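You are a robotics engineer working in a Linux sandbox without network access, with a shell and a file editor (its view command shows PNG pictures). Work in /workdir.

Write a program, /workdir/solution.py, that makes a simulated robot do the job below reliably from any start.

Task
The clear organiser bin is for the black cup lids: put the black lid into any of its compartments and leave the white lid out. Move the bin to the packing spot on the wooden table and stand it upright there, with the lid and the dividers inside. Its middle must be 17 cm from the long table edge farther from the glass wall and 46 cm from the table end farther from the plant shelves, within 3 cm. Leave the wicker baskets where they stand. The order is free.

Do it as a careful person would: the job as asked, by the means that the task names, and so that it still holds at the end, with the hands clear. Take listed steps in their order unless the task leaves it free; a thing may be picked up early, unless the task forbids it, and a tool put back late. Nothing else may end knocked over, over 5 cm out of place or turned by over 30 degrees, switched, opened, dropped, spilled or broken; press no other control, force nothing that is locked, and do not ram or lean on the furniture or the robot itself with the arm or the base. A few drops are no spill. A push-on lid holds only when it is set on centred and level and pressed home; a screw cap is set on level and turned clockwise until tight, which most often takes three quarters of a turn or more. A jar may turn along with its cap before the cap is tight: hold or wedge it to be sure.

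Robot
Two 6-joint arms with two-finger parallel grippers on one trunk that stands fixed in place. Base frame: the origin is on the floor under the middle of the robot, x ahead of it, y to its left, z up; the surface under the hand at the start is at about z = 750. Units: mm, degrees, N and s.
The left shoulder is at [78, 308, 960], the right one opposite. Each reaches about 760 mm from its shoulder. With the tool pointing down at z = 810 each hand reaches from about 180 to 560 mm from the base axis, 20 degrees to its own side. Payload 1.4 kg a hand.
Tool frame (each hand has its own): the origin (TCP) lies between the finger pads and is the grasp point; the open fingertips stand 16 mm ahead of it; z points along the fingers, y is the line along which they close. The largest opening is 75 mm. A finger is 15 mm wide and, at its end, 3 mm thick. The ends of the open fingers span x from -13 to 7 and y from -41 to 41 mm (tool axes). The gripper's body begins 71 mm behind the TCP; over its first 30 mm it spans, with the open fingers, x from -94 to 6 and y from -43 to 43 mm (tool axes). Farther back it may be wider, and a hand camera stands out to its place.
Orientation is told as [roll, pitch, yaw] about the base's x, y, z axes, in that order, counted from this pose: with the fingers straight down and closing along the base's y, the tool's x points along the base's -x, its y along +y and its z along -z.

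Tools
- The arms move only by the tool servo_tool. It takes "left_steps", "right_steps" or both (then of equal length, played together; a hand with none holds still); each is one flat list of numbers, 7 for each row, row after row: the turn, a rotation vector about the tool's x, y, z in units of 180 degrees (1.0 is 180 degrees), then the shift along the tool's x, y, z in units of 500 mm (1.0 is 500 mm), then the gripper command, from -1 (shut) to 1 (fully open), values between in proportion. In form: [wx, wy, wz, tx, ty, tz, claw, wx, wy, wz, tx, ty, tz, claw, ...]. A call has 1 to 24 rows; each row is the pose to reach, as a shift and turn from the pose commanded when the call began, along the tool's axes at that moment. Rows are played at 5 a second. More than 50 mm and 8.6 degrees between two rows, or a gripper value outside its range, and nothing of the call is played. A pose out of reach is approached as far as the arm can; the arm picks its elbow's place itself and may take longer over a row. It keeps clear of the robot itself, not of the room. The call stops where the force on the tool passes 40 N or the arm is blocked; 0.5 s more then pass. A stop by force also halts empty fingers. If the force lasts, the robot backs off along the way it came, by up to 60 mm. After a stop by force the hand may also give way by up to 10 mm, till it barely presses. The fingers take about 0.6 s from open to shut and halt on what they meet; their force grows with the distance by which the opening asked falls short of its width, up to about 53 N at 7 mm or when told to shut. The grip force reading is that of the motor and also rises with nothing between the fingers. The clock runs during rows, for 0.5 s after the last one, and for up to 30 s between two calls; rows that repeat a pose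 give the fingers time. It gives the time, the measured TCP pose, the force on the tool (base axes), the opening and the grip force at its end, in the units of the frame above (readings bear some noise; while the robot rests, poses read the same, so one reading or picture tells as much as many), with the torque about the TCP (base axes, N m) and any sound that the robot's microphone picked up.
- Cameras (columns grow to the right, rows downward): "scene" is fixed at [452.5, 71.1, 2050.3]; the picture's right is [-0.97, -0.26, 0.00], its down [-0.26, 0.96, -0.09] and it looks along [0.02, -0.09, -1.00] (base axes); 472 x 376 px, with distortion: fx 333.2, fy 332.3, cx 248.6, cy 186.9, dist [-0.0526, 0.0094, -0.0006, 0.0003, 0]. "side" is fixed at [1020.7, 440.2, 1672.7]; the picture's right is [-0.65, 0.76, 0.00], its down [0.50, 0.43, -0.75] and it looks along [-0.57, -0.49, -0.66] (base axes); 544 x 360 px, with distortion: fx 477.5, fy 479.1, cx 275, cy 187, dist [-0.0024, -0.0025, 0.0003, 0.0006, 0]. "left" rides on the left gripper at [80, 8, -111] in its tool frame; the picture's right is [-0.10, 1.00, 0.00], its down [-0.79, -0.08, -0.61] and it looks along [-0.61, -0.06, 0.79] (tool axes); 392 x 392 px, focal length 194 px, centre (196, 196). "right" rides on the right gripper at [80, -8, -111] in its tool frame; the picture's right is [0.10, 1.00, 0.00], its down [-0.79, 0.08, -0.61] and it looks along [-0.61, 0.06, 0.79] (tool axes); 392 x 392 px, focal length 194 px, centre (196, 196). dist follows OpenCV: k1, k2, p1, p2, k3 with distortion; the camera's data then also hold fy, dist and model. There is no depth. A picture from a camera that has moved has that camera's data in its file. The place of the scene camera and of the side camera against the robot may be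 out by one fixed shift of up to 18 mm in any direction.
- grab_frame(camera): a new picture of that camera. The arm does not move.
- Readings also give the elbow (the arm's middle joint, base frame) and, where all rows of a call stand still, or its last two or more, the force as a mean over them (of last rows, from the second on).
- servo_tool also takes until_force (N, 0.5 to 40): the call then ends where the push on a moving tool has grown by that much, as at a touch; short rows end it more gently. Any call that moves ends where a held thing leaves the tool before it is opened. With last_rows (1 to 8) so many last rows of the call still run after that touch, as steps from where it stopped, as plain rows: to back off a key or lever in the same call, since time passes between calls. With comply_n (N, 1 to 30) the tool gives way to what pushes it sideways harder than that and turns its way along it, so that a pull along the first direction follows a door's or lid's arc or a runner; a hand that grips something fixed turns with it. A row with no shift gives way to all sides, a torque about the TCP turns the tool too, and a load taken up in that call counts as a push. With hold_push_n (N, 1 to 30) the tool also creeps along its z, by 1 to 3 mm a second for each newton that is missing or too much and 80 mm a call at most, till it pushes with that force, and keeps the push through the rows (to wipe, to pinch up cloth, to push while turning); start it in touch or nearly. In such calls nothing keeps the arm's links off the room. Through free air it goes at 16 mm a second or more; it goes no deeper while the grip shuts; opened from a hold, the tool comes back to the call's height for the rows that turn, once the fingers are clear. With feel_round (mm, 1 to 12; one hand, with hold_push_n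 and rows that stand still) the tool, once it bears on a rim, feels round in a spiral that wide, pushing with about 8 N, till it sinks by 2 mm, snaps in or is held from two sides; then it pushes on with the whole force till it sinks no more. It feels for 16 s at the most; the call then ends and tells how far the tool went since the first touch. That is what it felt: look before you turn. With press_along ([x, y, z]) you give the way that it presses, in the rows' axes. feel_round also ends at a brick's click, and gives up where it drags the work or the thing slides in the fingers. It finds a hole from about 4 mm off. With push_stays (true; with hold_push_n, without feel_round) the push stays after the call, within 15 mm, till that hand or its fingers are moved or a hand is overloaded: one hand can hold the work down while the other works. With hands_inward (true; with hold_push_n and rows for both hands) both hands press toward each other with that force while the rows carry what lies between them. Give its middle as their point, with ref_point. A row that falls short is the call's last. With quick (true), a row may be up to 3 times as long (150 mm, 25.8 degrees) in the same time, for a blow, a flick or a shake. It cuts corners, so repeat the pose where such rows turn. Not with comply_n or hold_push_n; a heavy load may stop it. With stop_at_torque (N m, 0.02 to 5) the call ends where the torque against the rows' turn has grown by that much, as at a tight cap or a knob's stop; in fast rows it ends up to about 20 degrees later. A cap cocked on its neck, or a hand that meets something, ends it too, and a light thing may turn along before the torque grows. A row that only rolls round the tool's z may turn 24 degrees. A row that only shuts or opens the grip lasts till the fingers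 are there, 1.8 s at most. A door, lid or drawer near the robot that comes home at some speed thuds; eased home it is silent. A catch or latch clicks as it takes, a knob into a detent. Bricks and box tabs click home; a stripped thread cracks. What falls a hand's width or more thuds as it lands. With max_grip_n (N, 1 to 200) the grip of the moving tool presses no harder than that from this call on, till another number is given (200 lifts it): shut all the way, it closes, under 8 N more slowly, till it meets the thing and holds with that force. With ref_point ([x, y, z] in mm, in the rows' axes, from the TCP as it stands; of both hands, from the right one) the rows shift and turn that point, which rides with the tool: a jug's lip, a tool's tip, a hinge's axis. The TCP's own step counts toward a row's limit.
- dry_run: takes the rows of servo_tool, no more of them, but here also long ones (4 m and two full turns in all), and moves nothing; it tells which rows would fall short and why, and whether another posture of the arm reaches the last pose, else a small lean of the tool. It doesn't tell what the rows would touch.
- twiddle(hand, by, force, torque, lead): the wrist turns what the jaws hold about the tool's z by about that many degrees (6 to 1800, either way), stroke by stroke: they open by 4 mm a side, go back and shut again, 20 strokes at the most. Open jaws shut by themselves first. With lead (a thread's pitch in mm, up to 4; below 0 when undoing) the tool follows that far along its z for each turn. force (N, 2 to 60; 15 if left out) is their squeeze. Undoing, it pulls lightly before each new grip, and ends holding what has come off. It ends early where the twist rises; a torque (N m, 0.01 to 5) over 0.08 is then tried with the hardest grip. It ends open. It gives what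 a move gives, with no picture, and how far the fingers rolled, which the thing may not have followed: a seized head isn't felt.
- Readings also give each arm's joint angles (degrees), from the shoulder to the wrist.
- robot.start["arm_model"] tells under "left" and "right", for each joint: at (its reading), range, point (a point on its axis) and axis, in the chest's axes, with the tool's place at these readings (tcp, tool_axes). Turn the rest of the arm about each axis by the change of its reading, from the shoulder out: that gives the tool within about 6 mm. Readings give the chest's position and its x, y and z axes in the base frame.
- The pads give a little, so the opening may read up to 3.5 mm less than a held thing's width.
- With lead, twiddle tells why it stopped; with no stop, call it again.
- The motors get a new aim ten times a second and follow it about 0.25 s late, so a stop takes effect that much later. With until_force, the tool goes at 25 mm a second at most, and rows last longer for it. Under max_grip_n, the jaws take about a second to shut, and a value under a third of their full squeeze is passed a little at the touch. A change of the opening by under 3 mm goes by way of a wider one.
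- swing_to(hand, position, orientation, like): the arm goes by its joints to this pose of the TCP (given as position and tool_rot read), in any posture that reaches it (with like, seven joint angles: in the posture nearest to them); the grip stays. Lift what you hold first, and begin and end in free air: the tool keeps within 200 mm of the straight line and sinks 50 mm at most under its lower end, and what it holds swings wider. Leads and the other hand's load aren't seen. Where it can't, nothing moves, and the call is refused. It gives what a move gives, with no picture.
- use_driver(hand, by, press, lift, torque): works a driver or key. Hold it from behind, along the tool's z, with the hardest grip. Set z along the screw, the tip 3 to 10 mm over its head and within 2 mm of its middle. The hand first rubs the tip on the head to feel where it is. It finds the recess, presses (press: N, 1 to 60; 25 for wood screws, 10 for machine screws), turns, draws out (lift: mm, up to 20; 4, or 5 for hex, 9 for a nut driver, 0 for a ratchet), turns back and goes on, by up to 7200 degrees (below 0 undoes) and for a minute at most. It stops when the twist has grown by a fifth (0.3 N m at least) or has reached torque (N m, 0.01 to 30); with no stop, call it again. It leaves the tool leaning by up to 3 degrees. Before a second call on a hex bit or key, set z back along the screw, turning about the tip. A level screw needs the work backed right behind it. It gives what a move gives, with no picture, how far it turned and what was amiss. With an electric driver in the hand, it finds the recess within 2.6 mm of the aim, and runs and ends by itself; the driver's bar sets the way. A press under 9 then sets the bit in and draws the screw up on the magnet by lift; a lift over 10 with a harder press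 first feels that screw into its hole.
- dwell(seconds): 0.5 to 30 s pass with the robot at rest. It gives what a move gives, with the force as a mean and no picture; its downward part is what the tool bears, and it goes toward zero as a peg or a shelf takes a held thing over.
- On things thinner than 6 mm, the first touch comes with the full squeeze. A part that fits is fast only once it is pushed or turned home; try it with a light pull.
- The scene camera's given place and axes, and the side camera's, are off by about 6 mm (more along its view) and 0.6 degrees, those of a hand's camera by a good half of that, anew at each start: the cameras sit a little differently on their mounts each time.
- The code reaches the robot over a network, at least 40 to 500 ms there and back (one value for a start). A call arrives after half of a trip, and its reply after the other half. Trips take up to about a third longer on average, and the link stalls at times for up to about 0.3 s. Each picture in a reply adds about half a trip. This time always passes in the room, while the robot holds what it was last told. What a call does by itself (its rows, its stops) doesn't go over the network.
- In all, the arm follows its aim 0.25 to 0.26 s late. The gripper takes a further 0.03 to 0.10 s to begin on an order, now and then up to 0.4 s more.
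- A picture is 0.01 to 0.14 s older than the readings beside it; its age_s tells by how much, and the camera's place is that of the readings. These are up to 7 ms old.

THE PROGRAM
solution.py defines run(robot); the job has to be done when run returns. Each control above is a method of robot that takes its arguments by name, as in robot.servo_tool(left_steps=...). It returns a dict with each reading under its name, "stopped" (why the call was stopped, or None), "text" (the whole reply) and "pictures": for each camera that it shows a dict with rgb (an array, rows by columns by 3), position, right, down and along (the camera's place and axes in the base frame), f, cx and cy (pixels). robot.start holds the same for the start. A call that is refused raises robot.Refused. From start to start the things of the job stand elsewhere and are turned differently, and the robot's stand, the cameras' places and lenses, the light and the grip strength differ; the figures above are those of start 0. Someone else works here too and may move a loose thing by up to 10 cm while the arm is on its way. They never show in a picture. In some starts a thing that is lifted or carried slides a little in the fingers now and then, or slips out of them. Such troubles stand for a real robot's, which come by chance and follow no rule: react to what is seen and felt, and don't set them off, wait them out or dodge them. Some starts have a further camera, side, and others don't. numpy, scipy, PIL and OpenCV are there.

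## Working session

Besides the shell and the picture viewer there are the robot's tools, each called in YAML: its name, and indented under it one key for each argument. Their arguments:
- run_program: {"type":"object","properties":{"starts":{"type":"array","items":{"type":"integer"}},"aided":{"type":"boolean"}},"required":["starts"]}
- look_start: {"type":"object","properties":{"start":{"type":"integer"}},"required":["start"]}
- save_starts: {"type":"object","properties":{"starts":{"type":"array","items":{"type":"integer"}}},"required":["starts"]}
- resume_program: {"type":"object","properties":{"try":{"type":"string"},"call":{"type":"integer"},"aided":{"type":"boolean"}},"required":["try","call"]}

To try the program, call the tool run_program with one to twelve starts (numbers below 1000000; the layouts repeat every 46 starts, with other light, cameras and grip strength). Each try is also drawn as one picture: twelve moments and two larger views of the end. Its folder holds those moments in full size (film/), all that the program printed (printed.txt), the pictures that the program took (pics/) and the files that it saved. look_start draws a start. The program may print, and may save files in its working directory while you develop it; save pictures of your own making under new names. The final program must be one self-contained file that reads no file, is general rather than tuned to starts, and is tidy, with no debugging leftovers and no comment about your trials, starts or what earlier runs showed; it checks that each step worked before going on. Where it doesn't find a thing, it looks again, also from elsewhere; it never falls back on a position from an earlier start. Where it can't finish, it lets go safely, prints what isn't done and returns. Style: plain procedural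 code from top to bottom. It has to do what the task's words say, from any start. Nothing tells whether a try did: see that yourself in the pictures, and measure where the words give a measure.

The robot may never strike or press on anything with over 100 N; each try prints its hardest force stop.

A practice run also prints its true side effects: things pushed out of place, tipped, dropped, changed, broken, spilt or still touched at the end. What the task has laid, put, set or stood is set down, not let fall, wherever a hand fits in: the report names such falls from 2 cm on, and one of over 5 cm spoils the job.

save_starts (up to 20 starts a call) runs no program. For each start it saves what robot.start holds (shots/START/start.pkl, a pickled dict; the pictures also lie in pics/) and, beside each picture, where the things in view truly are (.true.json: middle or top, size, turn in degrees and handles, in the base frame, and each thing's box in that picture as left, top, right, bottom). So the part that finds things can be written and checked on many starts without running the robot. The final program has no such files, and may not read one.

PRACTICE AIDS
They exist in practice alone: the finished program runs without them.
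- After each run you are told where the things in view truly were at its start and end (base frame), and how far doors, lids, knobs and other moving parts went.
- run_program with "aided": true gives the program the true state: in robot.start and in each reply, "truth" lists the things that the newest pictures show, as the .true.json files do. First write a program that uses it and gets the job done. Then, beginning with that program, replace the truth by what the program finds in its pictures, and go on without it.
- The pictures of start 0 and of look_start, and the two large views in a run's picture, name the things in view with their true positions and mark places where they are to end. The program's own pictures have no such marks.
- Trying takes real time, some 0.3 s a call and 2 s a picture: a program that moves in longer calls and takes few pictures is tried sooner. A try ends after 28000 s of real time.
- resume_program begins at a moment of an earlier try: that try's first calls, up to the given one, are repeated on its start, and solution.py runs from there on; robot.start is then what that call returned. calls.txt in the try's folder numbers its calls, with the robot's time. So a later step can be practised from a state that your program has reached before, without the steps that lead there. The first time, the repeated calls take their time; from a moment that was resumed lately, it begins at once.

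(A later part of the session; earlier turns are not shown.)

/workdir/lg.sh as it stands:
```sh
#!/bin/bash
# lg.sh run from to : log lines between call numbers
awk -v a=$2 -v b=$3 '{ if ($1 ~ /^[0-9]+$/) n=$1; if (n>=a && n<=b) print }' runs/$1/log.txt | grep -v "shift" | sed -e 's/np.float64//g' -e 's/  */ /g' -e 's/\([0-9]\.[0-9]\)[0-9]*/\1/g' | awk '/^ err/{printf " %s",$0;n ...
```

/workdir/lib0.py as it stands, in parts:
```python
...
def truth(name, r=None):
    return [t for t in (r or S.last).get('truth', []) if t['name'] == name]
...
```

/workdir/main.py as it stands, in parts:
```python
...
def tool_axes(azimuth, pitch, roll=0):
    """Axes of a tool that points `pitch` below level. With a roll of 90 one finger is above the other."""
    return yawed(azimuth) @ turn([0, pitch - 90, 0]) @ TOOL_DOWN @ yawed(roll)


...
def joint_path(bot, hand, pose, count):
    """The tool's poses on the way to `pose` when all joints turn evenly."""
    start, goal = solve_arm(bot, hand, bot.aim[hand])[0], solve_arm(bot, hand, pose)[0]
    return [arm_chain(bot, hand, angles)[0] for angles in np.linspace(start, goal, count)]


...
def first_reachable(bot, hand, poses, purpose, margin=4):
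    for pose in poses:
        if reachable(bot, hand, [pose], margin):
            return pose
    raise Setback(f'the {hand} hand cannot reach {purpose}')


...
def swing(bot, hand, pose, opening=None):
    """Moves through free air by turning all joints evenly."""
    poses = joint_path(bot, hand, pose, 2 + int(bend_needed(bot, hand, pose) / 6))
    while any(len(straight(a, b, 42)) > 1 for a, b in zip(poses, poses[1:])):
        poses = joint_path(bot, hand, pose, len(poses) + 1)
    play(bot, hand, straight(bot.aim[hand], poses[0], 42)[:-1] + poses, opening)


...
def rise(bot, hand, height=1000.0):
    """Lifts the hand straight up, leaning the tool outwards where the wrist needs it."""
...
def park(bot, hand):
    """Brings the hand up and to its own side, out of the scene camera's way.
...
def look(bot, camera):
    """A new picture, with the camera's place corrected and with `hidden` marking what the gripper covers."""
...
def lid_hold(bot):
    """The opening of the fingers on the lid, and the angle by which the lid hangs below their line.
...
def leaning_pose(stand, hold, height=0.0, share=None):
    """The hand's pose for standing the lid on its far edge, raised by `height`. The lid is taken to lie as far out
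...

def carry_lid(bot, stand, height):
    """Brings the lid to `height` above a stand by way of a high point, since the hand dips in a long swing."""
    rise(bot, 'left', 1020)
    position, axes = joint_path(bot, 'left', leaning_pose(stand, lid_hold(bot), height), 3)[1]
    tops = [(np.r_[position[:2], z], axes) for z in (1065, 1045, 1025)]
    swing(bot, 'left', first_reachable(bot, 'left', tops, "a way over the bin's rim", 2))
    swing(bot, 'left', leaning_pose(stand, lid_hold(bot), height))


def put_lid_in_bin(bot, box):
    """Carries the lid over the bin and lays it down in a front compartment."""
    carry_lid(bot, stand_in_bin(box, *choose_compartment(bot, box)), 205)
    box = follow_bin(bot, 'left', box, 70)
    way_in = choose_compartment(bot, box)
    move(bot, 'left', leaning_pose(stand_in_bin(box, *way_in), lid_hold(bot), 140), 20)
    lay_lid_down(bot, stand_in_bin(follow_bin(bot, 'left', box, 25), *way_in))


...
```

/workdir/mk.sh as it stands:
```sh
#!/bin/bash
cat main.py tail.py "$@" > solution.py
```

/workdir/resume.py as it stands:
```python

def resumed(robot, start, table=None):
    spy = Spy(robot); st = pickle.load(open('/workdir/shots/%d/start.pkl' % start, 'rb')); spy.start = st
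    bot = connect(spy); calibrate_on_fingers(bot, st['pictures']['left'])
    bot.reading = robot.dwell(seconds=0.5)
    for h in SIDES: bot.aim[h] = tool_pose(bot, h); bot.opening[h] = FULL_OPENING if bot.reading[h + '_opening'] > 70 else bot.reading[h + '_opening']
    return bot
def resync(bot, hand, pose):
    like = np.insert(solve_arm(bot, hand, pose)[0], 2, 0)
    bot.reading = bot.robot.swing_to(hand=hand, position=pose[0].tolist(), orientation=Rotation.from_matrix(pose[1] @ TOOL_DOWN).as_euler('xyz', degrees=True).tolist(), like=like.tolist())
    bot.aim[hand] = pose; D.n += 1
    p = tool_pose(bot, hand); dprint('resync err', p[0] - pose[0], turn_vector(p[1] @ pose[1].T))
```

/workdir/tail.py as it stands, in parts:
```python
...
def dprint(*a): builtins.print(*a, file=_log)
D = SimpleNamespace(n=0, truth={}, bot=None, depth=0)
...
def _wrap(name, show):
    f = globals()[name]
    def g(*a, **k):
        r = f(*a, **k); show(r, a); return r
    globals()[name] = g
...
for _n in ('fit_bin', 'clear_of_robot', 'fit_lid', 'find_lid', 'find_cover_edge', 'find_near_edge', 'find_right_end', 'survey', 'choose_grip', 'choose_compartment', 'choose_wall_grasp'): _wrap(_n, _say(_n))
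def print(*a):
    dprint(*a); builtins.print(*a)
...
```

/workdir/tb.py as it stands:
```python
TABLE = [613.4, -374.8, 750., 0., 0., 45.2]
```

```bash
cd /workdir; R=$(ls runs | tail -1); ./lg.sh $R 0 200
```

```text
 TRUE clear organiser bin [592.0, 12.0, 838.0] yaw -62.0 tilt 0 [750.0, 926.0]
 1 swing_to left [-0.4 0.6 -4.9]
resync err [-0.4 0.6 -4.9] [0.9 0.1 0. ]
 3 299s move left 6 p [368.0, -89.9, 806.8] F [-0.8, 1.7, 1.4] open 0.2 31.7 q [ 67 55 80 24 136 -29]   err [-2.1 0.2 0.4] [-0. 0.3 -0.4]
 TRUE black [435.0, -59.0, 759.0] yaw 161.0 tilt 0 [750.0, 769.0]
 4 fit_lid [435. -58.7 756.5 -0.1 -0.6 28.5]
 5 303s move left 3 p [370.8, -87.7, 778.0] F [-1.6, 4.6, 2.6] open 0.2 31.9 q [ 67 58 82 18 136 -29]   err [-1.7 0.3 0.3] [-0.1 0.3 -0.2]
 6 fit_lid [436.4 -57.3 756.4 -0.1 -1. 28.5]
 7 305s move left 2 p [376.9, -86.1, 771.2] F [-0.1, -1.4, 1.3] open 0.2 31.9 q [ 66 59 82 16 136 -30]   err [ 0.4 -0.8 2. ] [-0.4 0.1 -0.2]
 8 307s move left 5 p [394.9, -78.5, 770.1] F [-2.8, -4.0, -0.3] open 0.2 31.7 q [ 64 58 84 11 136 -35]   err [-6.2 -6.6 0.5] [-0. -0.1 -1.1]
 TRUE black [449.0, -55.0, 760.0] yaw 162.0 tilt 0 [750.0, 769.0]
 TRUE clear organiser bin [598.0, 14.0, 838.0] yaw -61.0 tilt 0 [750.0, 926.0]
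 10 309s move left 3 p [396.2, -74.0, 773.1] F [-2.0, -2.3, -2.5] open 0.2 31.5 q [ 64 57 85 12 134 -35]   err [-7.3 -3.5 -9.4] [-0. 1.2 -1.1]
 TRUE black [450.0, -52.0, 761.0] yaw 159.0 tilt 2 [749.0, 772.0]
 TRUE clear organiser bin [600.0, 15.0, 838.0] yaw -61.0 tilt 0 [750.0, 926.0]
 tip 8 40 [-30.2 0.3 8.4]
 12 312s move left 3 p [399.5, -72.5, 788.6] F [-1.5, -1.9, -2.9] open 0.2 32.1 q [ 63 55 85 14 134 -35]   err [-7.9 -4.3 -6.6] [ 0.2 1.1 -1. ]
 TRUE black [454.0, -51.0, 769.0] yaw 159.0 tilt 11 [746.0, 791.0]
 tip 16 40 [-26.3 -0. 23.8]
 14 314s move left 2 p [410.9, -64.3, 798.6] F [1.6, -5.2, -2.7] open 0.2 31.8 q [ 62 54 85 14 134 -36]   err [-0.5 1.7 -5.7] [ 0.1 0.8 -0.1]
 TRUE black [448.0, -57.0, 759.0] yaw 160.0 tilt 0 [750.0, 769.0]
 tip 22 40 [-12.2 1.8 33.7]
 16 316s move left 3 p [383.1, -83.3, 806.0] F [-0.9, 7.1, 1.8] open 0.2 31.9 q [ 66 54 83 19 136 -31]   err [-0.4 -1.8 1.7] [-0.4 0.1 -0.2]
 17 fit_lid [449.1 -56.3 755.8 -0.4 -1.1 28.5]
 18 319s move left 3 p [387.4, -86.5, 780.1] F [-4.5, 7.9, 2.1] open 0.2 31.8 q [ 65 58 81 16 136 -32]   err [ 0.9 -0.9 3.5] [-0.2 -0.1 0. ]
 19 fit_lid [450. -55.1 755.9 -0.1 -1.2 28.5]
 20 322s move left 3 p [389.9, -82.8, 770.2] F [-0.6, -1.5, 0.8] open 0.2 31.9 q [ 65 59 82 14 136 -32]   err [-0.2 0.2 1.7] [-0.1 -0. 0. ]
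 21 324s move left 5 p [409.1, -75.1, 770.1] F [-1.4, -3.2, 0.5] open 0.2 31.5 q [ 62 59 83 10 135 -36]   err [-5.6 -5.5 1.1] [ 0.1 -0.2 -0.7]
 TRUE black [463.0, -52.0, 760.0] yaw 159.0 tilt 0 [750.0, 769.0]
 TRUE clear organiser bin [611.0, 20.0, 838.0] yaw -61.0 tilt 0 [750.0, 926.0]
 23 326s move left 3 p [407.6, -70.6, 774.1] F [-2.2, -0.6, -2.1] open 0.2 31.3 q [ 62 58 84 12 134 -36]   err [-9.4 -2.4 -7.9] [ 0.7 1. -0.8]
 TRUE black [462.0, -50.0, 761.0] yaw 156.0 tilt 2 [749.0, 773.0]
 tip 8 40 [-31.4 2.5 10.1]
 25 328s move left 3 p [412.1, -72.9, 787.6] F [-0.8, -6.3, -0.6] open 0.2 31.8 q [ 62 56 85 10 135 -38]   err [-8.5 -6.9 -6.6] [-0.5 1.4 -1.2]
 TRUE black [466.0, -50.0, 768.0] yaw 159.0 tilt 11 [746.0, 790.0]
 tip 16 38 [-28.2 -2.2 23.8]
 27 330s move left 3 p [415.4, -71.8, 793.9] F [-0.7, -3.1, 1.2] open 0.2 31.5 q [ 63 56 88 2 140 -41]   err [-5.6 -6.5 -1.8] [-0.7 1.1 -1. ]
 TRUE black [471.0, -49.0, 772.0] yaw 159.0 tilt 16 [745.0, 799.0]
 TRUE clear organiser bin [614.0, 21.0, 838.0] yaw -61.0 tilt 0 [750.0, 926.0]
 tip 18 32 [-23.9 -3.2 31.6]
 29 332s move left 2 p [419.1, -68.3, 798.4] F [-0.8, 2.3, 1.5] open 0.2 31.7 q [ 63 57 92 -10 146 -46]   err [-2.7 -3.7 1.2] [-0.3 0.2 -0.6]
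 TRUE black [467.0, -51.0, 759.0] yaw 160.0 tilt 0 [750.0, 769.0]
 tip 20 26 [-18.2 -2.2 37.8]
```

```bash
cd /workdir; ./lg.sh 046_start400 40 80; python - <<'EOF'
import glob,re
# grip widths during carry, all runs of the present design
for f in sorted(glob.glob('/workdir/runs/04[3467]_*/log.txt')+glob.glob('/workdir/runs/053_*/log.txt')):
    L=open(f).read().split('\n'); out=[]; on=False
    for l in L:
        if 'deepen_grip' in l or ('choose_grip' in l): on=True
        if 'lay_lid_down' in l: on=False
        m=re.search(r'^\s*(\d+) (\d+)s (\w+) left .* open ([\d.-]+) ',l)
        if on and m: out.append(m.group(4))
    g=[l for l in L if 'choose_grip' in l]
    print(f.split('/')[-2], re.findall(r'azimuth=(\d+), pitch=(\d+)',' '.join(g)), ' '.join(out[5:22]))
EOF
```

```text
 40 90s move left 5 p [276.4, 524.6, 886.0] F [-2.0, -0.4, 1.4] open 0.1 42.0 q [-33 -10 146 12 99 -79]   err [ 0.7 -1.2 -1. ] [-0.4 -0.3 -0.1]
 41 fit_lid [245.2 488. 851.5 0.6 2.6 47.2]
 42 93s move left 3 p [276.4, 522.7, 871.4] F [-1.0, 1.0, 2.0] open 0.1 41.7 q [-33 -8 148 8 100 -79]   err [-0.5 -1.1 -1.2] [-0.4 0. 0.2]
 43 fit_lid [245.8 487.6 851.2 0.8 2.7 47.2]
 44 95s move left 3 p [271.8, 515.1, 872.8] F [2.5, 2.5, -0.3] open 0.1 42.3 q [-31 -10 150 8 101 -78]   err [2.4 0.6 0.3] [ 0.1 -0. -0.1]
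 TRUE black [244.0, 483.0, 863.0] yaw -45.0 tilt 0 [853.0, 872.0]
 45 fit_lid [242.1 483.1 851.5 1. 2.9 47.2]
 46 98s move left 2 p [268.5, 511.4, 874.3] F [3.6, 3.3, -1.3] open 0.1 42.1 q [-31 -12 151 8 101 -78]   err [2.9 1.7 1.3] [ 0.2 -0.5 0. ]
 TRUE black [242.0, 480.0, 863.0] yaw -45.0 tilt 0 [853.0, 872.0]
 47 fit_lid [239.8 480.4 851.7 1.2 3.1 47.2]
 48 100s move left 2 p [268.6, 514.2, 872.1] F [-2.0, -2.6, 0.1] open 0.1 43.1 q [-31 -10 150 8 101 -78]   err [-1. 0.4 -0.9] [-0.2 -0. 0.1]
 49 102s move left 5 p [269.8, 511.0, 917.9] F [-0.8, 1.3, -3.0] open 0.1 42.2 q [-30 -17 143 22 102 -77]   err [-0.2 0.4 -0.1] [-0.2 0.1 0.1]
 51 105s swing left 6 p [193.3, 419.0, 987.3] F [-2.8, 2.9, -5.0] open 75.0 0.0 q [-13 -42 136 64 108 -60]   err [ 0.5 0.3 -4.4] [-0.6 0.2 -0.1]
 52 find_lid [231.6 489.4 855. 0. 0. 45.2]
 52 fit_lid [236.3 489.9 850.9 -0.3 1.9 45.2]
 52 find_cover_edge ((19.0), (47.1))
 53 dry choose_grip left hand would fall short: row 7, 8, 11, 12 (row 7: the arm would meet the robot's body; short by 3.0 mm and 4.0 degrees; another posture of the arm 
 54 choose_grip namespace(azimuth=30, pitch=35, inset=(30.0))
 55 110s swing left 7 p [211.8, 437.6, 953.3] F [-0.4, 2.3, 1.5] open 75.0 0.0 q [ 1 -25 146 44 142 -20]   err [ 0.2 -0.1 1.3] [-0.7 -0.2 -0.1]
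 56 fit_lid [241.2 486.8 856.7 0.7 1.5 47.2]
 57 114s move left 3 p [217.1, 433.7, 901.0] F [-2.8, 2.5, 0.8] open 75.0 0.1 q [ 3 -15 154 28 144 -17]   err [ 1.1 -0.1 -0.6] [-0.4 0.1 -0.3]
 58 fit_lid [241.5 483.2 858.5 1.1 0.9 47.2]
 59 116s move left 4 p [220.5, 455.9, 886.4] F [-0.7, -1.9, 2.7] open 75.0 0.0 q [ -4 -13 159 12 143 -28]   err [-1.1 -0.8 0.1] [0.2 0.2 0. ]
 60 fit_lid [240.6 484.5 856.2 1.5 0.5 47.2]
 61 119s move left 5 p [222.3, 469.4, 876.0] F [-0.2, -1.5, 2.1] open 75.0 0.0 q [ -8 -10 161 1 142 -34]   err [-0.9 -0.6 -0.4] [0.2 0.3 0.1]
 62 122s pinch_lid left 10 p [224.1, 474.7, 910.6] F [1.0, -1.4, -3.6] open 28.3 0.1 q [ -9 -18 157 12 141 -37] 
 63 124s set_fingers left 4 p [225.6, 475.5, 913.6] F [-0.8, -1.1, 0.1] open 18.3 26.7 q [ -9 -18 156 12 141 -37] 
 65 129s deepen_grip left 10 p [233.3, 507.7, 933.5] F [-1.9, -2.5, 2.5] open 18.1 26.6 q [-29 -14 135 36 115 -46] 
 66 130s set_fingers left 4 p [234.4, 505.7, 927.5] F [1.8, -0.6, 0.6] open 24.0 0.0 q [-29 -13 135 36 114 -46] 
 67 132s move left 4 p [232.3, 509.0, 918.3] F [1.0, -0.2, 2.1] open 24.0 0.1 q [-30 -12 137 33 113 -47]   err [-1. 0.2 0.5] [ 0. -0. -0.]
 68 134s set_fingers left 4 p [235.0, 514.5, 922.2] F [-1.1, 0.3, 1.6] open 17.2 26.1 q [-30 -12 137 32 115 -48] 
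 69 137s deepen_grip left 10 p [231.0, 493.5, 907.7] F [1.2, 1.5, 1.1] open 16.6 26.5 q [-14 -15 159 0 140 -44] 
 70 139s move left 4 p [230.1, 492.2, 938.8] F [0.9, 2.0, -3.2] open 16.6 26.8 q [-14 -22 154 12 140 -44]   err [-0.9 -1.3 1.1] [-0. -0.1 -0.2]
 71 choose_compartment (128, -20)
 73 142s move left 4 p [229.2, 490.3, 1020.0] F [-1.7, 1.4, -3.0] open 16.5 26.4 q [-13 -29 138 35 140 -43]   err [-0.9 -1.9 0. ] [-0.2 -0.1 -0. ]
 75 145s swing left 9 p [316.3, 348.5, 1052.0] F [1.5, -1.8, 1.2] open 0.1 42.6 q [ 21 -14 116 60 141 -21] stopped in row 9 (left hand): the held thing left the tool; the commanded pose is now the measured one 
Setback: the left hand stopped: stopped in row 9 (left hand): the held thing left the tool; the commanded pose is now the measured one
 76 151s swing left 24 p [-69.0, 566.7, 1018.7] F [2.8, -4.5, -4.9] open 71.8 0.1 q [-114 1 94 70 92 -1] 
 77 152s swing left 1 p [-90.7, 559.2, 1018.2] F [2.9, -2.3, -3.1] open 74.9 0.1 q [-120 2 93 70 90 0]   err [-0.5 -0.7 -1.8] [-0. 0.2 -0.1]
 78 swing_to left [-0.3 -1.1 -0.7]
 TRUE black [315.0, 343.0, 759.0] yaw 98.0 tilt 0 [750.0, 769.0]
 79 fit_bin [407. 66.4 751.2 -0. -0. 44.8]
 79 find_lid [300. 342.6 750. 0. 0. 45.2]

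043_start230 [('0', '20')] 17.6 17.5 23.5 23.5 15.4 15.3 15.4 15.0 15.0 15.0 14.6 14.3 14.3 14.3 30.5
043_start232 [('0', '20')] 18.0 17.5 23.7 23.7 16.2 15.9 16.8 13.6 13.6 13.6 13.6 13.6 13.6 13.6 30.6
043_start233 [('0', '20')] 17.7 17.5 23.9 23.9 15.7 15.7 15.7 15.7 15.6 15.6 15.6 15.6 15.6 15.6 29.8
043_start234 [('0', '20')] 17.6 17.4 24.3 23.8 15.9 15.6 15.5 14.1 14.1 14.1 14.1 14.0 14.1 14.0 29.8
043_start235 [('0', '20')] 18.1 18.0 23.9 23.5 16.0 15.9 15.9 15.9 15.9 15.9 15.7 15.7 15.7 15.7 29.5
043_start237 [('0', '20')] 18.0 17.8 23.6 23.7 16.0 15.8 16.0 16.0 16.0 16.0 16.0 16.0 16.0 16.0 31.0
043_start238 [('0', '20')] 17.9 17.8 23.8 23.9 15.8 15.7 15.7 14.9 14.9 14.9 14.8 14.8 14.8 14.8 29.8
043_start239 [('30', '35')] 18.2 17.7 23.8 23.8 15.6 15.0 15.0 15.0 15.0 15.0 15.0 14.9 15.0 15.0 30.1
043_start240 [('0', '20')] 17.9 16.7 23.8 23.8 15.6 15.5 15.5 15.5 15.5 15.5 15.4 15.4 15.4 15.4 30.4
043_start241 [('0', '20')] 18.1 17.9 23.8 23.8 16.0 15.9 15.9 14.9 14.1 14.1 14.0 14.0 14.0 14.0 30.0
043_start242 [('0', '20')] 17.7 17.6 24.5 24.5 15.9 15.8 15.7 14.9 14.9 14.9 14.8 14.8 14.8 14.8 29.6
043_start243 [('0', '20')] 17.6 17.5 23.6 23.5 16.3 15.9 15.9 15.6 14.6 14.6 14.5 14.5 14.5 14.5 29.4
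046_start400 [('30', '35')] 18.3 18.1 24.0 24.0 17.2 16.6 16.6 16.5 0.1 71.8 74.9 74.9 74.9 74.9 74.9 74.9 74.9
046_start401 [('0', '20')] 18.2 17.5 24.3 24.3 16.2 16.1 16.1 15.1 15.1 15.1 15.1 15.0 14.3 14.2 30.1
046_start402 [('0', '20')] 17.9 17.7 24.0 24.0 16.9 16.6 16.6 16.6 16.1 16.1 16.1 16.1 16.0 16.0 30.2
046_start403 [('0', '20')] 18.3 17.4 23.7 23.7 16.6 16.4 16.4 16.3 16.3 16.3 15.8 15.8 15.8 15.8 29.9
046_start404 [('0', '20')] 17.8 17.4 23.2 23.2 15.4 15.3 15.3 15.3 15.3 15.3 15.4 15.4 15.4 15.4 29.4
046_start405 [('0', '20')] 18.0 17.3 24.0 24.0 15.9 15.8 15.8 14.2 13.2 13.2 13.2 13.2 13.2 13.2 29.7
046_start407 [('0', '20')] 18.0 18.0 23.7 23.7 15.9 16.0 16.0 15.7 15.7 15.7 15.6 15.6 15.6 15.6 29.6
046_start408 [('0', '20')] 18.0 17.5 24.7 24.7 15.4 15.4 15.4 15.3 15.3 15.3 15.3 15.3 15.3 15.3 30.4
046_start410 [('0', '20')] 17.8 17.7 23.6 23.6 15.9 15.4 15.4 15.4 15.4 15.4 15.4 15.4 15.4 15.4 29.5
046_start411 [('0', '20')] 17.9 17.6 23.5 23.5 16.2 15.8 15.8 15.7 15.7 15.7 15.7 15.7 15.7 15.7 30.5
046_start412 [('45', '35')] 18.5 17.8 23.9 23.9 15.7 15.0 15.0 15.0 15.0 15.0 15.0 15.0 15.0 15.0 30.2
046_start413 [('0', '20')] 18.0 18.0 23.8 23.8 15.8 15.7 15.7 15.7 15.7 15.7 15.7 15.6 15.6 15.6 29.6
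047_start414 [('0', '20')] 17.8 17.5 23.6 23.6 15.4 15.4 15.3 15.3 15.3 15.3 15.3 15.3 15.3 15.3 30.5
047_start415 [] 
047_start416 [('0', '20')] 17.9 17.6 23.6 23.6 16.6 16.4 14.3 13.5 12.5 12.5 12.2 12.2 12.2 12.2 30.0
047_start417 [('0', '20')] 17.8 16.7 24.1 24.1 15.5 15.4 15.4 15.4 15.4 15.4 15.5 15.5 15.5 15.5 30.3
047_start418 [('0', '20')] 17.6 17.6 21.6 24.6 15.8 15.2 14.9 14.9 14.9 14.9 14.9 14.9 14.9 14.9 29.5
047_start419 [('0', '20')] 17.6 17.5 24.0 24.1 16.0 15.8 15.8 15.8 15.8 15.8 15.7 15.7 15.7 15.4 29.3
047_start420 [('30', '25')] 17.5 17.4 23.2 23.2 15.5 15.4 15.4 15.4 15.4 15.4 14.8 15.0 14.2 14.2 30.1
047_start421 [('0', '20')] 18.2 17.9 24.2 24.2 16.0 15.9 15.9 15.6 15.6 15.6 15.6 15.6 15.6 15.5 30.8
047_start422 [('0', '20')] 18.0 17.5 23.5 23.7 15.8 15.8 15.8 15.7 15.7 15.7 15.2 15.2 15.2 15.2 30.3
047_start423 [('0', '35')] 17.6 17.7 23.8 23.7 17.0 16.3 12.8 12.8 12.8 12.8 12.8 12.8 12.8 12.8 29.8
047_start424 [('0', '20')] 17.7 17.6 23.4 23.4 16.2 15.8 15.8 15.8 15.8 15.8 15.7 15.7 15.7 15.7 29.7
047_start425 [('0', '20')] 17.9 17.9 23.6 23.6 15.9 15.7 15.7 15.7 15.7 15.7 15.7 15.6 15.6 15.6 29.8
053_start415 [('30', '25')] 17.9 17.8 24.0 24.0 15.7 15.8 15.8 15.8 15.8 15.8 15.8 15.8 15.8 15.8 30.6
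053_start466 [('30', '25')] 18.2 18.1 24.0 24.0 15.8 15.6 15.6 15.6 15.0 15.0 15.0 14.9 14.9 14.9 30.2
053_start469 [('30', '35')] 18.4 18.3 24.2 24.5 16.3 15.9 15.8 15.8 15.8 15.8 15.8 15.6 15.6 15.6 29.5
053_start489 [('45', '35')] 18.1 18.1 24.1 24.1 15.7 15.5 15.5 15.5 15.4 15.1 14.3 14.3 14.3 14.3 30.4
053_start492 [('15', '35')] 18.9 18.7 23.4 23.7 16.8 16.2 16.2 16.2 16.2 16.2 16.2 16.2 16.2 16.2 30.3
053_start504 [('15', '45')] 17.8 17.1 23.5 23.7 15.8 15.8 15.8 15.7 15.7 15.7 15.7 15.7 15.7 15.7 30.7
053_start507 [('30', '25')] 17.7 17.8 23.5 23.5 15.3 15.3 15.3 15.2 15.3 15.3 15.2 15.3 15.3 15.3 30.2
```

```bash
cd /workdir; cp main.py main_v8.py; python - <<'EOF'
s=open('/workdir/main.py').read()
old=s[s.index("def carry_lid(bot, stand, height):"):s.index("def put_lid_in_bin")]
new='''def carry_lid(bot, stand, height):
    """Brings the lid to `height` above a stand. It goes as level as it can, and high, since a long swing dips."""
    rise(bot, 'left', 1020)
    goal = leaning_pose(stand, lid_hold(bot), height)
    for (position, axes), z in zip(joint_path(bot, 'left', goal, 3), (1020, 1065, 1020)):
        azimuth = np.degrees(np.arctan2(axes[1, 2], axes[0, 2]))
        poses = [(np.r_[position[:2], z - lower], tool_axes(azimuth + aside, pitch, 90))
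                 for pitch in (12, 22, 32, 45) for lower in (0, 25) for aside in (0, 15)]
        swing(bot, 'left', first_reachable(bot, 'left', poses, "a way over the bin's rim"))
    swing(bot, 'left', leaning_pose(stand, lid_hold(bot), height))


'''
s=s.replace(old,new)
open('/workdir/main.py','w').write(s)
EOF
cat > y5.py <<'EOF'

def run(robot):
    bot = resumed(robot, 400); bot.opening['left'] = 0
    D.truth['white'] = dict(centre=[56, 467, 759])
    table = np.array(TABLE); bot.table_yaw = table[5]
    put_lid_in_bin(bot, np.array([407., 66.4, 751.2, 0, 0, 44.8]))
    park(bot, 'left'); look(bot, 'scene')
EOF
./mk.sh resume.py y5.py tb.py
```

```text
(no output)
```

resume_program:
  try: "046_start400"
  call: 70
  aided: true

```text
start 400: the program ran to its end; ended at 196 s after 28 calls; force stops 0; side effects: none; picture: runs/060_start400/film.png
truly, at the start (base frame, mm): cup lid middle [247.0, 488.0, 863.0], turned -45.0 degrees; clear organiser bin middle [541.0, 122.0, 838.0], turned -45.0 degrees; wooden table top [438.0, 438.0, 750.0], turned -45.0 degrees; large basket lid middle [247.0, 601.0, 849.0], turned -45.0 degrees; large lidded basket middle [247.0, 601.0, 797.0], turned -45.0 degrees; cup lid middle [56.0, 467.0, 759.0], turned -45.0 degrees; medium basket lid middle [163.0, 1039.0, 844.0], turned -45.0 degrees; small lidded basket middle [157.0, 1045.0, 888.0], turned -39.0 degrees; short divider middle [582.0, 78.0, 818.0], turned 45.0 degrees; medium lidded basket middle [163.0, 1039.0, 795.0], turned -45.0 degrees; long divider middle [537.0, 119.0, 818.0], turned -45.0 degrees
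truly, at the end (base frame, mm): cup lid middle [299.0, 98.0, 763.0], turned -88.0 degrees; clear organiser bin middle [425.0, 66.0, 838.0], turned -46.0 degrees; wooden table top [438.0, 438.0, 750.0], turned -45.0 degrees; cup lid middle [56.0, 467.0, 759.0], turned -45.0 degrees; large basket lid middle [248.0, 601.0, 849.0], turned -45.0 degrees; large lidded basket middle [248.0, 601.0, 797.0], turned -45.0 degrees
```

```bash
cd /workdir; R=$(ls runs | tail -1); ./lg.sh $R 0 200
```

```text
 TRUE black [252.0, 507.0, 921.0] yaw -37.0 tilt 37 [875.0, 967.0]
 TRUE clear organiser bin [425.0, 66.0, 838.0] yaw -46.0 tilt 0 [750.0, 926.0]
 TRUE large basket lid [248.0, 601.0, 849.0] yaw -45.0 tilt 0 [845.0, 853.0]
 TRUE large lidded basket [248.0, 601.0, 797.0] yaw -45.0 tilt 0 [750.0, 845.0]
 1 choose_compartment (128, -20)
 3 140s move left 4 p [230.7, 490.9, 1021.2] F [1.0, 1.3, -1.1] open 16.2 26.8 q [-13 -29 138 35 140 -43]   err [ 1.6 -1.2 1.2] [-0.1 -0.4 -0. ]
 5 143s swing left 5 p [232.2, 493.8, 1021.9] F [3.0, 0.0, 1.4] open 16.2 26.7 q [ -8 -32 156 -4 156 -61]   err [3.2 1.7 1.9] [-0.2 -0.5 -0.1]
 7 146s swing left 9 p [320.5, 310.3, 1061.4] F [-0.5, 4.8, -1.2] open 13.6 26.4 q [ 37 -10 126 51 168 -13]   err [-1.4 2.3 -3.6] [-0.1 -0. 0. ]
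 9 149s swing left 8 p [255.6, 107.8, 997.4] F [1.5, 5.9, -1.7] open 13.6 27.3 q [ 76 18 106 82 156 28]   err [4.5 3.6 2.4] [ 0.3 -0.9 -0.1]
 10 151s swing left 3 p [266.9, 113.2, 1034.5] F [-1.5, 4.3, -2.2] open 13.5 27.0 q [ 70 9 99 80 145 9]   err [ 2.6 2.8 -0.5] [ 0.9 -0.7 0.1]
 TRUE black [278.0, 98.0, 1000.0] yaw -83.0 tilt 63 [940.0, 1060.0]
 11 fit_bin [437.5 71.9 761.2 0.4 -1.6 44.6]
 12 choose_compartment (128, -20)
 13 160s move left 4 p [293.5, 116.7, 976.4] F [-0.4, -0.4, 1.4] open 13.5 26.9 q [ 66 10 111 59 146 1]   err [ 3.8 1.7 -0.4] [-0. -0.3 0.3]
 TRUE black [306.0, 103.0, 942.0] yaw -84.0 tilt 62 [882.0, 1002.0]
 14 fit_bin [434.6 70.4 760.6 0.4 -1.5 44.8]
 15 170s move left 5 p [292.5, 114.2, 880.4] F [0.9, -1.1, 2.0] open 13.5 26.6 q [ 66 21 122 38 146 1]   err [ 3.3 0.4 -0.9] [-0. -0.3 -0.1]
 16 171s move left 3 p [302.1, 119.9, 857.0] F [0.1, -2.4, 0.4] open 13.5 27.0 q [ 62 21 124 31 139 -5]   err [3.3 1.8 0.4] [ 0.4 -0.7 0. ]
 17 173s move left 5 p [302.8, 118.9, 835.9] F [-0.5, -0.1, 2.3] open 13.5 27.0 q [ 62 24 126 26 139 -5]   err [ 3.4 0.6 -0.7] [ 0.2 -0.9 -0.1]
 18 175s set_fingers left 4 p [303.0, 119.6, 835.5] F [-0.5, 0.4, 1.8] open 30.5 0.1 q [ 62 24 126 26 139 -6] 
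 19 179s lay_lid_down left 14 p [270.5, 105.4, 835.0] F [0.7, -0.1, -2.2] open 30.5 0.1 q [ 62 20 123 35 122 -4] 
 20 181s move left 5 p [260.4, 101.7, 850.9] F [1.0, -0.1, -2.5] open 30.5 0.1 q [ 63 18 121 40 122 -2]   err [ 4.2 3.3 -1.4] [ 0.5 -0.5 0.2]
 21 183s move left 4 p [252.8, 96.1, 912.8] F [0.9, -0.8, -2.6] open 30.5 0.1 q [ 65 12 113 55 122 0]   err [ 3.8 0.9 -2.3] [ 0.3 -0.6 0.2]
 23 185s move left 4 p [257.4, 97.4, 998.3] F [-1.8, -0.4, -3.5] open 30.5 0.0 q [ 64 8 97 74 123 -1]   err [ 4.6 1.3 -1.7] [ 0.4 -0.2 0. ]
 24 191s swing left 24 p [129.1, 588.1, 1005.5] F [-0.1, 1.0, -0.2] open 64.3 0.0 q [-72 5 93 71 98 0] 
 25 194s swing left 8 p [-86.8, 559.9, 1018.3] F [-4.2, 5.4, 2.7] open 75.1 0.0 q [-120 2 93 70 90 1]   err [ 4.2 0.5 -1.7] [-0.3 -0.2 0. ]
 26 swing_to left [ 1.3 -1. -1.7]
 TRUE black [299.0, 98.0, 763.0] yaw -88.0 tilt 0 [754.0, 773.0]
```

```bash
cd /workdir; python - <<'EOF'
s=open('/workdir/main.py').read()
old=s[s.index("def carry_lid(bot, stand, height):"):s.index("def put_lid_in_bin")]
new='''def carry_lid(bot, stand, height):
    """Brings the lid to `height` above a stand.

    On the way the hand is as level as the arm allows, so that the lid rests on the lower finger, and it passes
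    through a high point, since it dips in a long swing.
    """
    rise(bot, 'left', 1020)
    path = joint_path(bot, 'left', leaning_pose(stand, lid_hold(bot), height), 3)
    for (position, axes), z in zip(path, (1020, 1065, 1045)):
        azimuth = np.degrees(np.arctan2(axes[1, 2], axes[0, 2]))
        poses = [(np.r_[position[:2], z - lower], tool_axes(azimuth + aside, pitch, 90))
                 for pitch, lower, aside in product((12, 22, 32, 45), (0, 20), (0, -15, 15))]
        swing(bot, 'left', first_reachable(bot, 'left', poses, "a way over the bin's rim"))
    swing(bot, 'left', leaning_pose(stand, lid_hold(bot), height))


'''
s=s.replace(old,new)
open('/workdir/main.py','w').write(s)
t=open('/workdir/tail.py').read()
if 'first_reachable' not in t:
    t=t.replace("def print(*a):","_wrap('first_reachable', lambda r, a: dprint('    %d' % D.n, 'reach', a[3], r[0], 'pitch %.0f az %.0f' % (-np.degrees(np.arcsin(r[1][2, 2])), np.degrees(np.arctan2(r[1][1, 2], r[1][0, 2])))))\ndef print(*a):")
    open('/workdir/tail.py','w').write(t)
EOF
./mk.sh
```

```text
(no output)
```

run_program:
  starts: [552,553,554,555,556,557,558,559,560,561,581,584]
  aided: true

```text
start 552: the program ran to its end; ended at 160 s after 96 calls; force stops 0; side effects: none; picture: runs/061_start552/film.png
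truly, at the start (base frame, mm): cup lid middle [520.0, 270.0, 863.0], turned -90.0 degrees; clear organiser bin middle [548.0, -341.0, 838.0], turned -90.0 degrees; wooden table top [620.0, 100.0, 750.0], turned -90.0 degrees; long divider middle [543.0, -341.0, 818.0], turned -90.0 degrees; short divider middle [546.0, -281.0, 818.0], turned 0.0 degrees; cup lid middle [370.0, 331.0, 759.0], turned -90.0 degrees; short divider middle [546.0, -401.0, 818.0], turned 0.0 degrees; large basket lid middle [600.0, 350.0, 849.0], turned -90.0 degrees; large lidded basket middle [600.0, 350.0, 797.0], turned -90.0 degrees
truly, at the end (base frame, mm): cup lid middle [287.0, -15.0, 763.0], turned -127.0 degrees; clear organiser bin middle [352.0, -147.0, 838.0], turned -91.0 degrees; wooden table top [620.0, 100.0, 750.0], turned -90.0 degrees; cup lid middle [370.0, 331.0, 759.0], turned -90.0 degrees
Done: the bin stands on its spot with the black lid in it.

start 553: the program ran to its end; ended at 184 s after 114 calls; force stops 0; side effects: none; picture: runs/061_start553/film.png
truly, at the start (base frame, mm): cup lid middle [283.0, 523.0, 863.0], turned -45.0 degrees; clear organiser bin middle [598.0, 76.0, 838.0], turned -45.0 degrees; wooden table top [474.0, 474.0, 750.0], turned -45.0 degrees; large basket lid middle [283.0, 636.0, 849.0], turned -45.0 degrees; large lidded basket middle [283.0, 636.0, 797.0], turned -45.0 degrees; cup lid middle [110.0, 484.0, 759.0], turned -45.0 degrees; short divider middle [639.0, 32.0, 818.0], turned 45.0 degrees; long divider middle [595.0, 73.0, 818.0], turned -45.0 degrees
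truly, at the end (base frame, mm): cup lid middle [318.0, 144.0, 763.0], turned -86.0 degrees; clear organiser bin middle [455.0, 101.0, 838.0], turned -46.0 degrees; wooden table top [474.0, 474.0, 750.0], turned -45.0 degrees; cup lid middle [110.0, 484.0, 759.0], turned -45.0 degrees; large basket lid middle [283.0, 636.0, 849.0], turned -45.0 degrees; large lidded basket middle [283.0, 636.0, 797.0], turned -45.0 degrees
Setback: the lid is not where it was
Done: the bin stands on its spot with the black lid in it.

start 554: the program ran to its end; ended at 187 s after 98 calls; force stops 0; side effects: none; picture: runs/061_start554/film.png
truly, at the start (base frame, mm): cup lid middle [570.0, 220.0, 863.0], turned -90.0 degrees; clear organiser bin middle [620.0, -140.0, 838.0], turned -90.0 degrees; wooden table top [670.0, 50.0, 750.0], turned -90.0 degrees; cup lid middle [469.0, 470.0, 759.0], turned -90.0 degrees; large basket lid middle [650.0, 300.0, 849.0], turned -90.0 degrees; short divider middle [618.0, -200.0, 818.0], turned 0.0 degrees; large lidded basket middle [650.0, 300.0, 797.0], turned -90.0 degrees; long divider middle [615.0, -140.0, 818.0], turned -90.0 degrees; short divider middle [618.0, -80.0, 818.0], turned 0.0 degrees
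truly, at the end (base frame, mm): cup lid middle [330.0, -81.0, 763.0], turned -107.0 degrees; clear organiser bin middle [396.0, -202.0, 838.0], turned -89.0 degrees; wooden table top [670.0, 50.0, 750.0], turned -90.0 degrees; cup lid middle [469.0, 470.0, 759.0], turned -90.0 degrees; paper cup middle [350.0, 880.0, 805.0], turned -80.0 degrees
Done: the bin stands on its spot with the black lid in it.

start 555: the program ran to its end; ended at 222 s after 117 calls; force stops 0; side effects: none; picture: runs/061_start555/film.png
truly, at the start (base frame, mm): cup lid middle [620.0, 170.0, 863.0], turned -90.0 degrees; clear organiser bin middle [524.0, -177.0, 838.0], turned -90.0 degrees; wooden table top [720.0, 0.0, 750.0], turned -90.0 degrees; short divider middle [522.0, -237.0, 818.0], turned 0.0 degrees; long divider middle [519.0, -177.0, 818.0], turned -90.0 degrees; short divider middle [522.0, -117.0, 818.0], turned 0.0 degrees; cup lid middle [470.0, 557.0, 759.0], turned -90.0 degrees; large basket lid middle [700.0, 250.0, 849.0], turned -90.0 degrees; large lidded basket middle [700.0, 250.0, 797.0], turned -90.0 degrees
truly, at the end (base frame, mm): cup lid middle [377.0, -119.0, 763.0], turned -102.0 degrees; clear organiser bin middle [448.0, -244.0, 838.0], turned -88.0 degrees; wooden table top [720.0, 0.0, 750.0], turned -90.0 degrees
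Setback: the lid is not where it was
Done: the bin stands on its spot with the black lid in it.

start 556: the program ran to its end; ended at 211 s after 120 calls; force stops 0; side effects: none; picture: runs/061_start556/film.png
truly, at the start (base frame, mm): cup lid middle [570.0, 270.0, 863.0], turned -90.0 degrees; clear organiser bin middle [629.0, -243.0, 838.0], turned -90.0 degrees; wooden table top [670.0, 100.0, 750.0], turned -90.0 degrees; cup lid middle [420.0, 343.0, 759.0], turned -90.0 degrees; short divider middle [627.0, -303.0, 818.0], turned 0.0 degrees; long divider middle [624.0, -243.0, 818.0], turned -90.0 degrees; large basket lid middle [650.0, 350.0, 849.0], turned -90.0 degrees; short divider middle [627.0, -183.0, 818.0], turned 0.0 degrees; large lidded basket middle [650.0, 350.0, 797.0], turned -90.0 degrees
truly, at the end (base frame, mm): cup lid middle [337.0, -23.0, 763.0], turned -108.0 degrees; clear organiser bin middle [397.0, -155.0, 838.0], turned -91.0 degrees; wooden table top [670.0, 100.0, 750.0], turned -90.0 degrees
Setback: the lid is not where it was
Setback: row 1 steps farther than a row can; nothing moved
Done: the bin stands on its spot with the black lid in it.

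start 557: the program ran to its end; ended at 159 s after 103 calls; force stops 0; side effects: cup lid was let fall 4 cm into its place; picture: runs/061_start557/film.png
truly, at the start (base frame, mm): cup lid middle [620.0, 170.0, 863.0], turned -90.0 degrees; clear organiser bin middle [492.0, -169.0, 838.0], turned -90.0 degrees; wooden table top [720.0, 0.0, 750.0], turned -90.0 degrees; short divider middle [490.0, -229.0, 818.0], turned 0.0 degrees; cup lid middle [470.0, 383.0, 759.0], turned -90.0 degrees; long divider middle [487.0, -169.0, 818.0], turned -90.0 degrees; short divider middle [490.0, -109.0, 818.0], turned 0.0 degrees; large basket lid middle [700.0, 250.0, 849.0], turned -90.0 degrees; large lidded basket middle [700.0, 250.0, 797.0], turned -90.0 degrees
truly, at the end (base frame, mm): cup lid middle [400.0, -139.0, 763.0], turned -94.0 degrees; clear organiser bin middle [455.0, -256.0, 838.0], turned -89.0 degrees; wooden table top [720.0, 0.0, 750.0], turned -90.0 degrees; paper cup middle [400.0, 830.0, 805.0], turned -80.0 degrees
Setback: row 1 steps farther than a row can; nothing moved
Done: the bin stands on its spot with the black lid in it.

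start 558: the program ran to its end; ended at 220 s after 133 calls; force stops 0; side effects: none; picture: runs/061_start558/film.png
truly, at the start (base frame, mm): cup lid middle [246.0, 557.0, 863.0], turned -45.0 degrees; clear organiser bin middle [510.0, 74.0, 838.0], turned -45.0 degrees; wooden table top [438.0, 509.0, 750.0], turned -45.0 degrees; large basket lid middle [247.0, 672.0, 849.0], turned -45.0 degrees; large lidded basket middle [247.0, 672.0, 797.0], turned -45.0 degrees; cup lid middle [-62.0, 602.0, 759.0], turned -45.0 degrees; short divider middle [551.0, 30.0, 818.0], turned 45.0 degrees; long divider middle [506.0, 71.0, 818.0], turned -45.0 degrees; short divider middle [466.0, 115.0, 818.0], turned 45.0 degrees
truly, at the end (base frame, mm): cup lid middle [297.0, 163.0, 796.0], turned -85.0 degrees; clear organiser bin middle [428.0, 140.0, 838.0], turned -48.0 degrees; wooden table top [438.0, 509.0, 750.0], turned -45.0 degrees; cup lid middle [-62.0, 602.0, 759.0], turned -45.0 degrees; large basket lid middle [247.0, 672.0, 849.0], turned -45.0 degrees; large lidded basket middle [247.0, 672.0, 797.0], turned -45.0 degrees
Setback: the left hand does not see the basket's edge
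Setback: the lid is not where it was
Done: the bin stands on its spot with the black lid in it.

start 559: the program ran to its end; ended at 173 s after 93 calls; force stops 0; side effects: none; picture: runs/061_start559/film.png
truly, at the start (base frame, mm): cup lid middle [520.0, 220.0, 863.0], turned -90.0 degrees; clear organiser bin middle [550.0, -150.0, 838.0], turned -90.0 degrees; wooden table top [620.0, 50.0, 750.0], turned -90.0 degrees; short divider middle [548.0, -210.0, 818.0], turned 0.0 degrees; large basket lid middle [600.0, 300.0, 849.0], turned -90.0 degrees; cup lid middle [330.0, 470.0, 759.0], turned -90.0 degrees; long divider middle [545.0, -150.0, 818.0], turned -90.0 degrees; large lidded basket middle [600.0, 300.0, 797.0], turned -90.0 degrees; short divider middle [548.0, -90.0, 818.0], turned 0.0 degrees
truly, at the end (base frame, mm): cup lid middle [288.0, -85.0, 763.0], turned -97.0 degrees; clear organiser bin middle [356.0, -204.0, 838.0], turned -89.0 degrees; wooden table top [620.0, 50.0, 750.0], turned -90.0 degrees; cup lid middle [330.0, 470.0, 759.0], turned -90.0 degrees
Done: the bin stands on its spot with the black lid in it.

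start 560: the program ran to its end; ended at 156 s after 96 calls; force stops 0; side effects: none; picture: runs/061_start560/film.png
truly, at the start (base frame, mm): cup lid middle [620.0, 220.0, 863.0], turned -90.0 degrees; clear organiser bin middle [642.0, -361.0, 838.0], turned -90.0 degrees; wooden table top [720.0, 50.0, 750.0], turned -90.0 degrees; cup lid middle [470.0, 328.0, 759.0], turned -90.0 degrees; short divider middle [640.0, -301.0, 818.0], turned 0.0 degrees; long divider middle [637.0, -361.0, 818.0], turned -90.0 degrees; short divider middle [640.0, -421.0, 818.0], turned 0.0 degrees; large basket lid middle [700.0, 300.0, 849.0], turned -90.0 degrees; large lidded basket middle [700.0, 300.0, 797.0], turned -90.0 degrees
truly, at the end (base frame, mm): cup lid middle [392.0, -70.0, 763.0], turned -111.0 degrees; clear organiser bin middle [452.0, -204.0, 838.0], turned -92.0 degrees; wooden table top [720.0, 50.0, 750.0], turned -90.0 degrees
Done: the bin stands on its spot with the black lid in it.

start 561: the program ran to its end; ended at 163 s after 100 calls; force stops 0; side effects: none; picture: runs/061_start561/film.png
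truly, at the start (base frame, mm): cup lid middle [212.0, 594.0, 863.0], turned -45.0 degrees; clear organiser bin middle [587.0, 8.0, 838.0], turned -45.0 degrees; wooden table top [403.0, 544.0, 750.0], turned -45.0 degrees; short divider middle [544.0, 49.0, 818.0], turned 45.0 degrees; long divider middle [584.0, 4.0, 818.0], turned -45.0 degrees; short divider middle [629.0, -36.0, 818.0], turned 45.0 degrees; large basket lid middle [212.0, 707.0, 849.0], turned -45.0 degrees
truly, at the end (base frame, mm): cup lid middle [325.0, 149.0, 763.0], turned -105.0 degrees; clear organiser bin middle [387.0, 177.0, 838.0], turned -58.0 degrees; wooden table top [403.0, 544.0, 750.0], turned -45.0 degrees; cup lid middle [28.0, 566.0, 759.0], turned -45.0 degrees; large basket lid middle [212.0, 707.0, 849.0], turned -45.0 degrees; large lidded basket middle [212.0, 707.0, 797.0], turned -45.0 degrees
Done: the bin stands on its spot with the black lid in it.

start 581: the program ran to its end; ended at 158 s after 98 calls; force stops 0; side effects: none; picture: runs/061_start581/film.png
truly, at the start (base frame, mm): cup lid middle [177.0, 559.0, 863.0], turned -45.0 degrees; clear organiser bin middle [571.0, 29.0, 838.0], turned -45.0 degrees; wooden table top [368.0, 509.0, 750.0], turned -45.0 degrees; short divider middle [527.0, 70.0, 818.0], turned 45.0 degrees; long divider middle [567.0, 25.0, 818.0], turned -45.0 degrees; short divider middle [612.0, -15.0, 818.0], turned 45.0 degrees; large basket lid middle [177.0, 672.0, 849.0], turned -45.0 degrees; cup lid middle [25.0, 498.0, 759.0], turned -45.0 degrees; large lidded basket middle [177.0, 672.0, 797.0], turned -45.0 degrees
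truly, at the end (base frame, mm): cup lid middle [290.0, 121.0, 763.0], turned -129.0 degrees; clear organiser bin middle [354.0, 140.0, 838.0], turned -75.0 degrees; wooden table top [368.0, 509.0, 750.0], turned -45.0 degrees; cup lid middle [25.0, 498.0, 759.0], turned -45.0 degrees; large basket lid middle [178.0, 674.0, 849.0], turned -45.0 degrees; large lidded basket middle [177.0, 673.0, 797.0], turned -45.0 degrees
Done: the bin stands on its spot with the black lid in it.

start 584: the program ran to its end; ended at 207 s after 114 calls; force stops 0; side effects: none; picture: runs/061_start584/film.png
truly, at the start (base frame, mm): cup lid middle [247.0, 488.0, 863.0], turned -45.0 degrees; clear organiser bin middle [541.0, 122.0, 838.0], turned -45.0 degrees; wooden table top [438.0, 438.0, 750.0], turned -45.0 degrees; large basket lid middle [247.0, 601.0, 849.0], turned -45.0 degrees; large lidded basket middle [247.0, 601.0, 797.0], turned -45.0 degrees; cup lid middle [56.0, 467.0, 759.0], turned -45.0 degrees; medium basket lid middle [163.0, 1039.0, 844.0], turned -45.0 degrees; short divider middle [582.0, 78.0, 818.0], turned 45.0 degrees; small lidded basket middle [157.0, 1045.0, 888.0], turned -39.0 degrees; small basket lid middle [157.0, 1045.0, 933.0], turned -39.0 degrees; medium lidded basket middle [163.0, 1039.0, 795.0], turned -45.0 degrees; long divider middle [537.0, 119.0, 818.0], turned -45.0 degrees
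truly, at the end (base frame, mm): cup lid middle [302.0, 102.0, 763.0], turned -93.0 degrees; clear organiser bin middle [427.0, 69.0, 838.0], turned -46.0 degrees; wooden table top [438.0, 438.0, 750.0], turned -45.0 degrees; cup lid middle [56.0, 467.0, 759.0], turned -45.0 degrees; large basket lid middle [248.0, 602.0, 849.0], turned -45.0 degrees; large lidded basket middle [248.0, 601.0, 797.0], turned -45.0 degrees; paper cup middle [-375.0, 799.0, 805.0], turned -35.0 degrees
Setback: the lid is not where it was
Done: the bin stands on its spot with the black lid in it.
```

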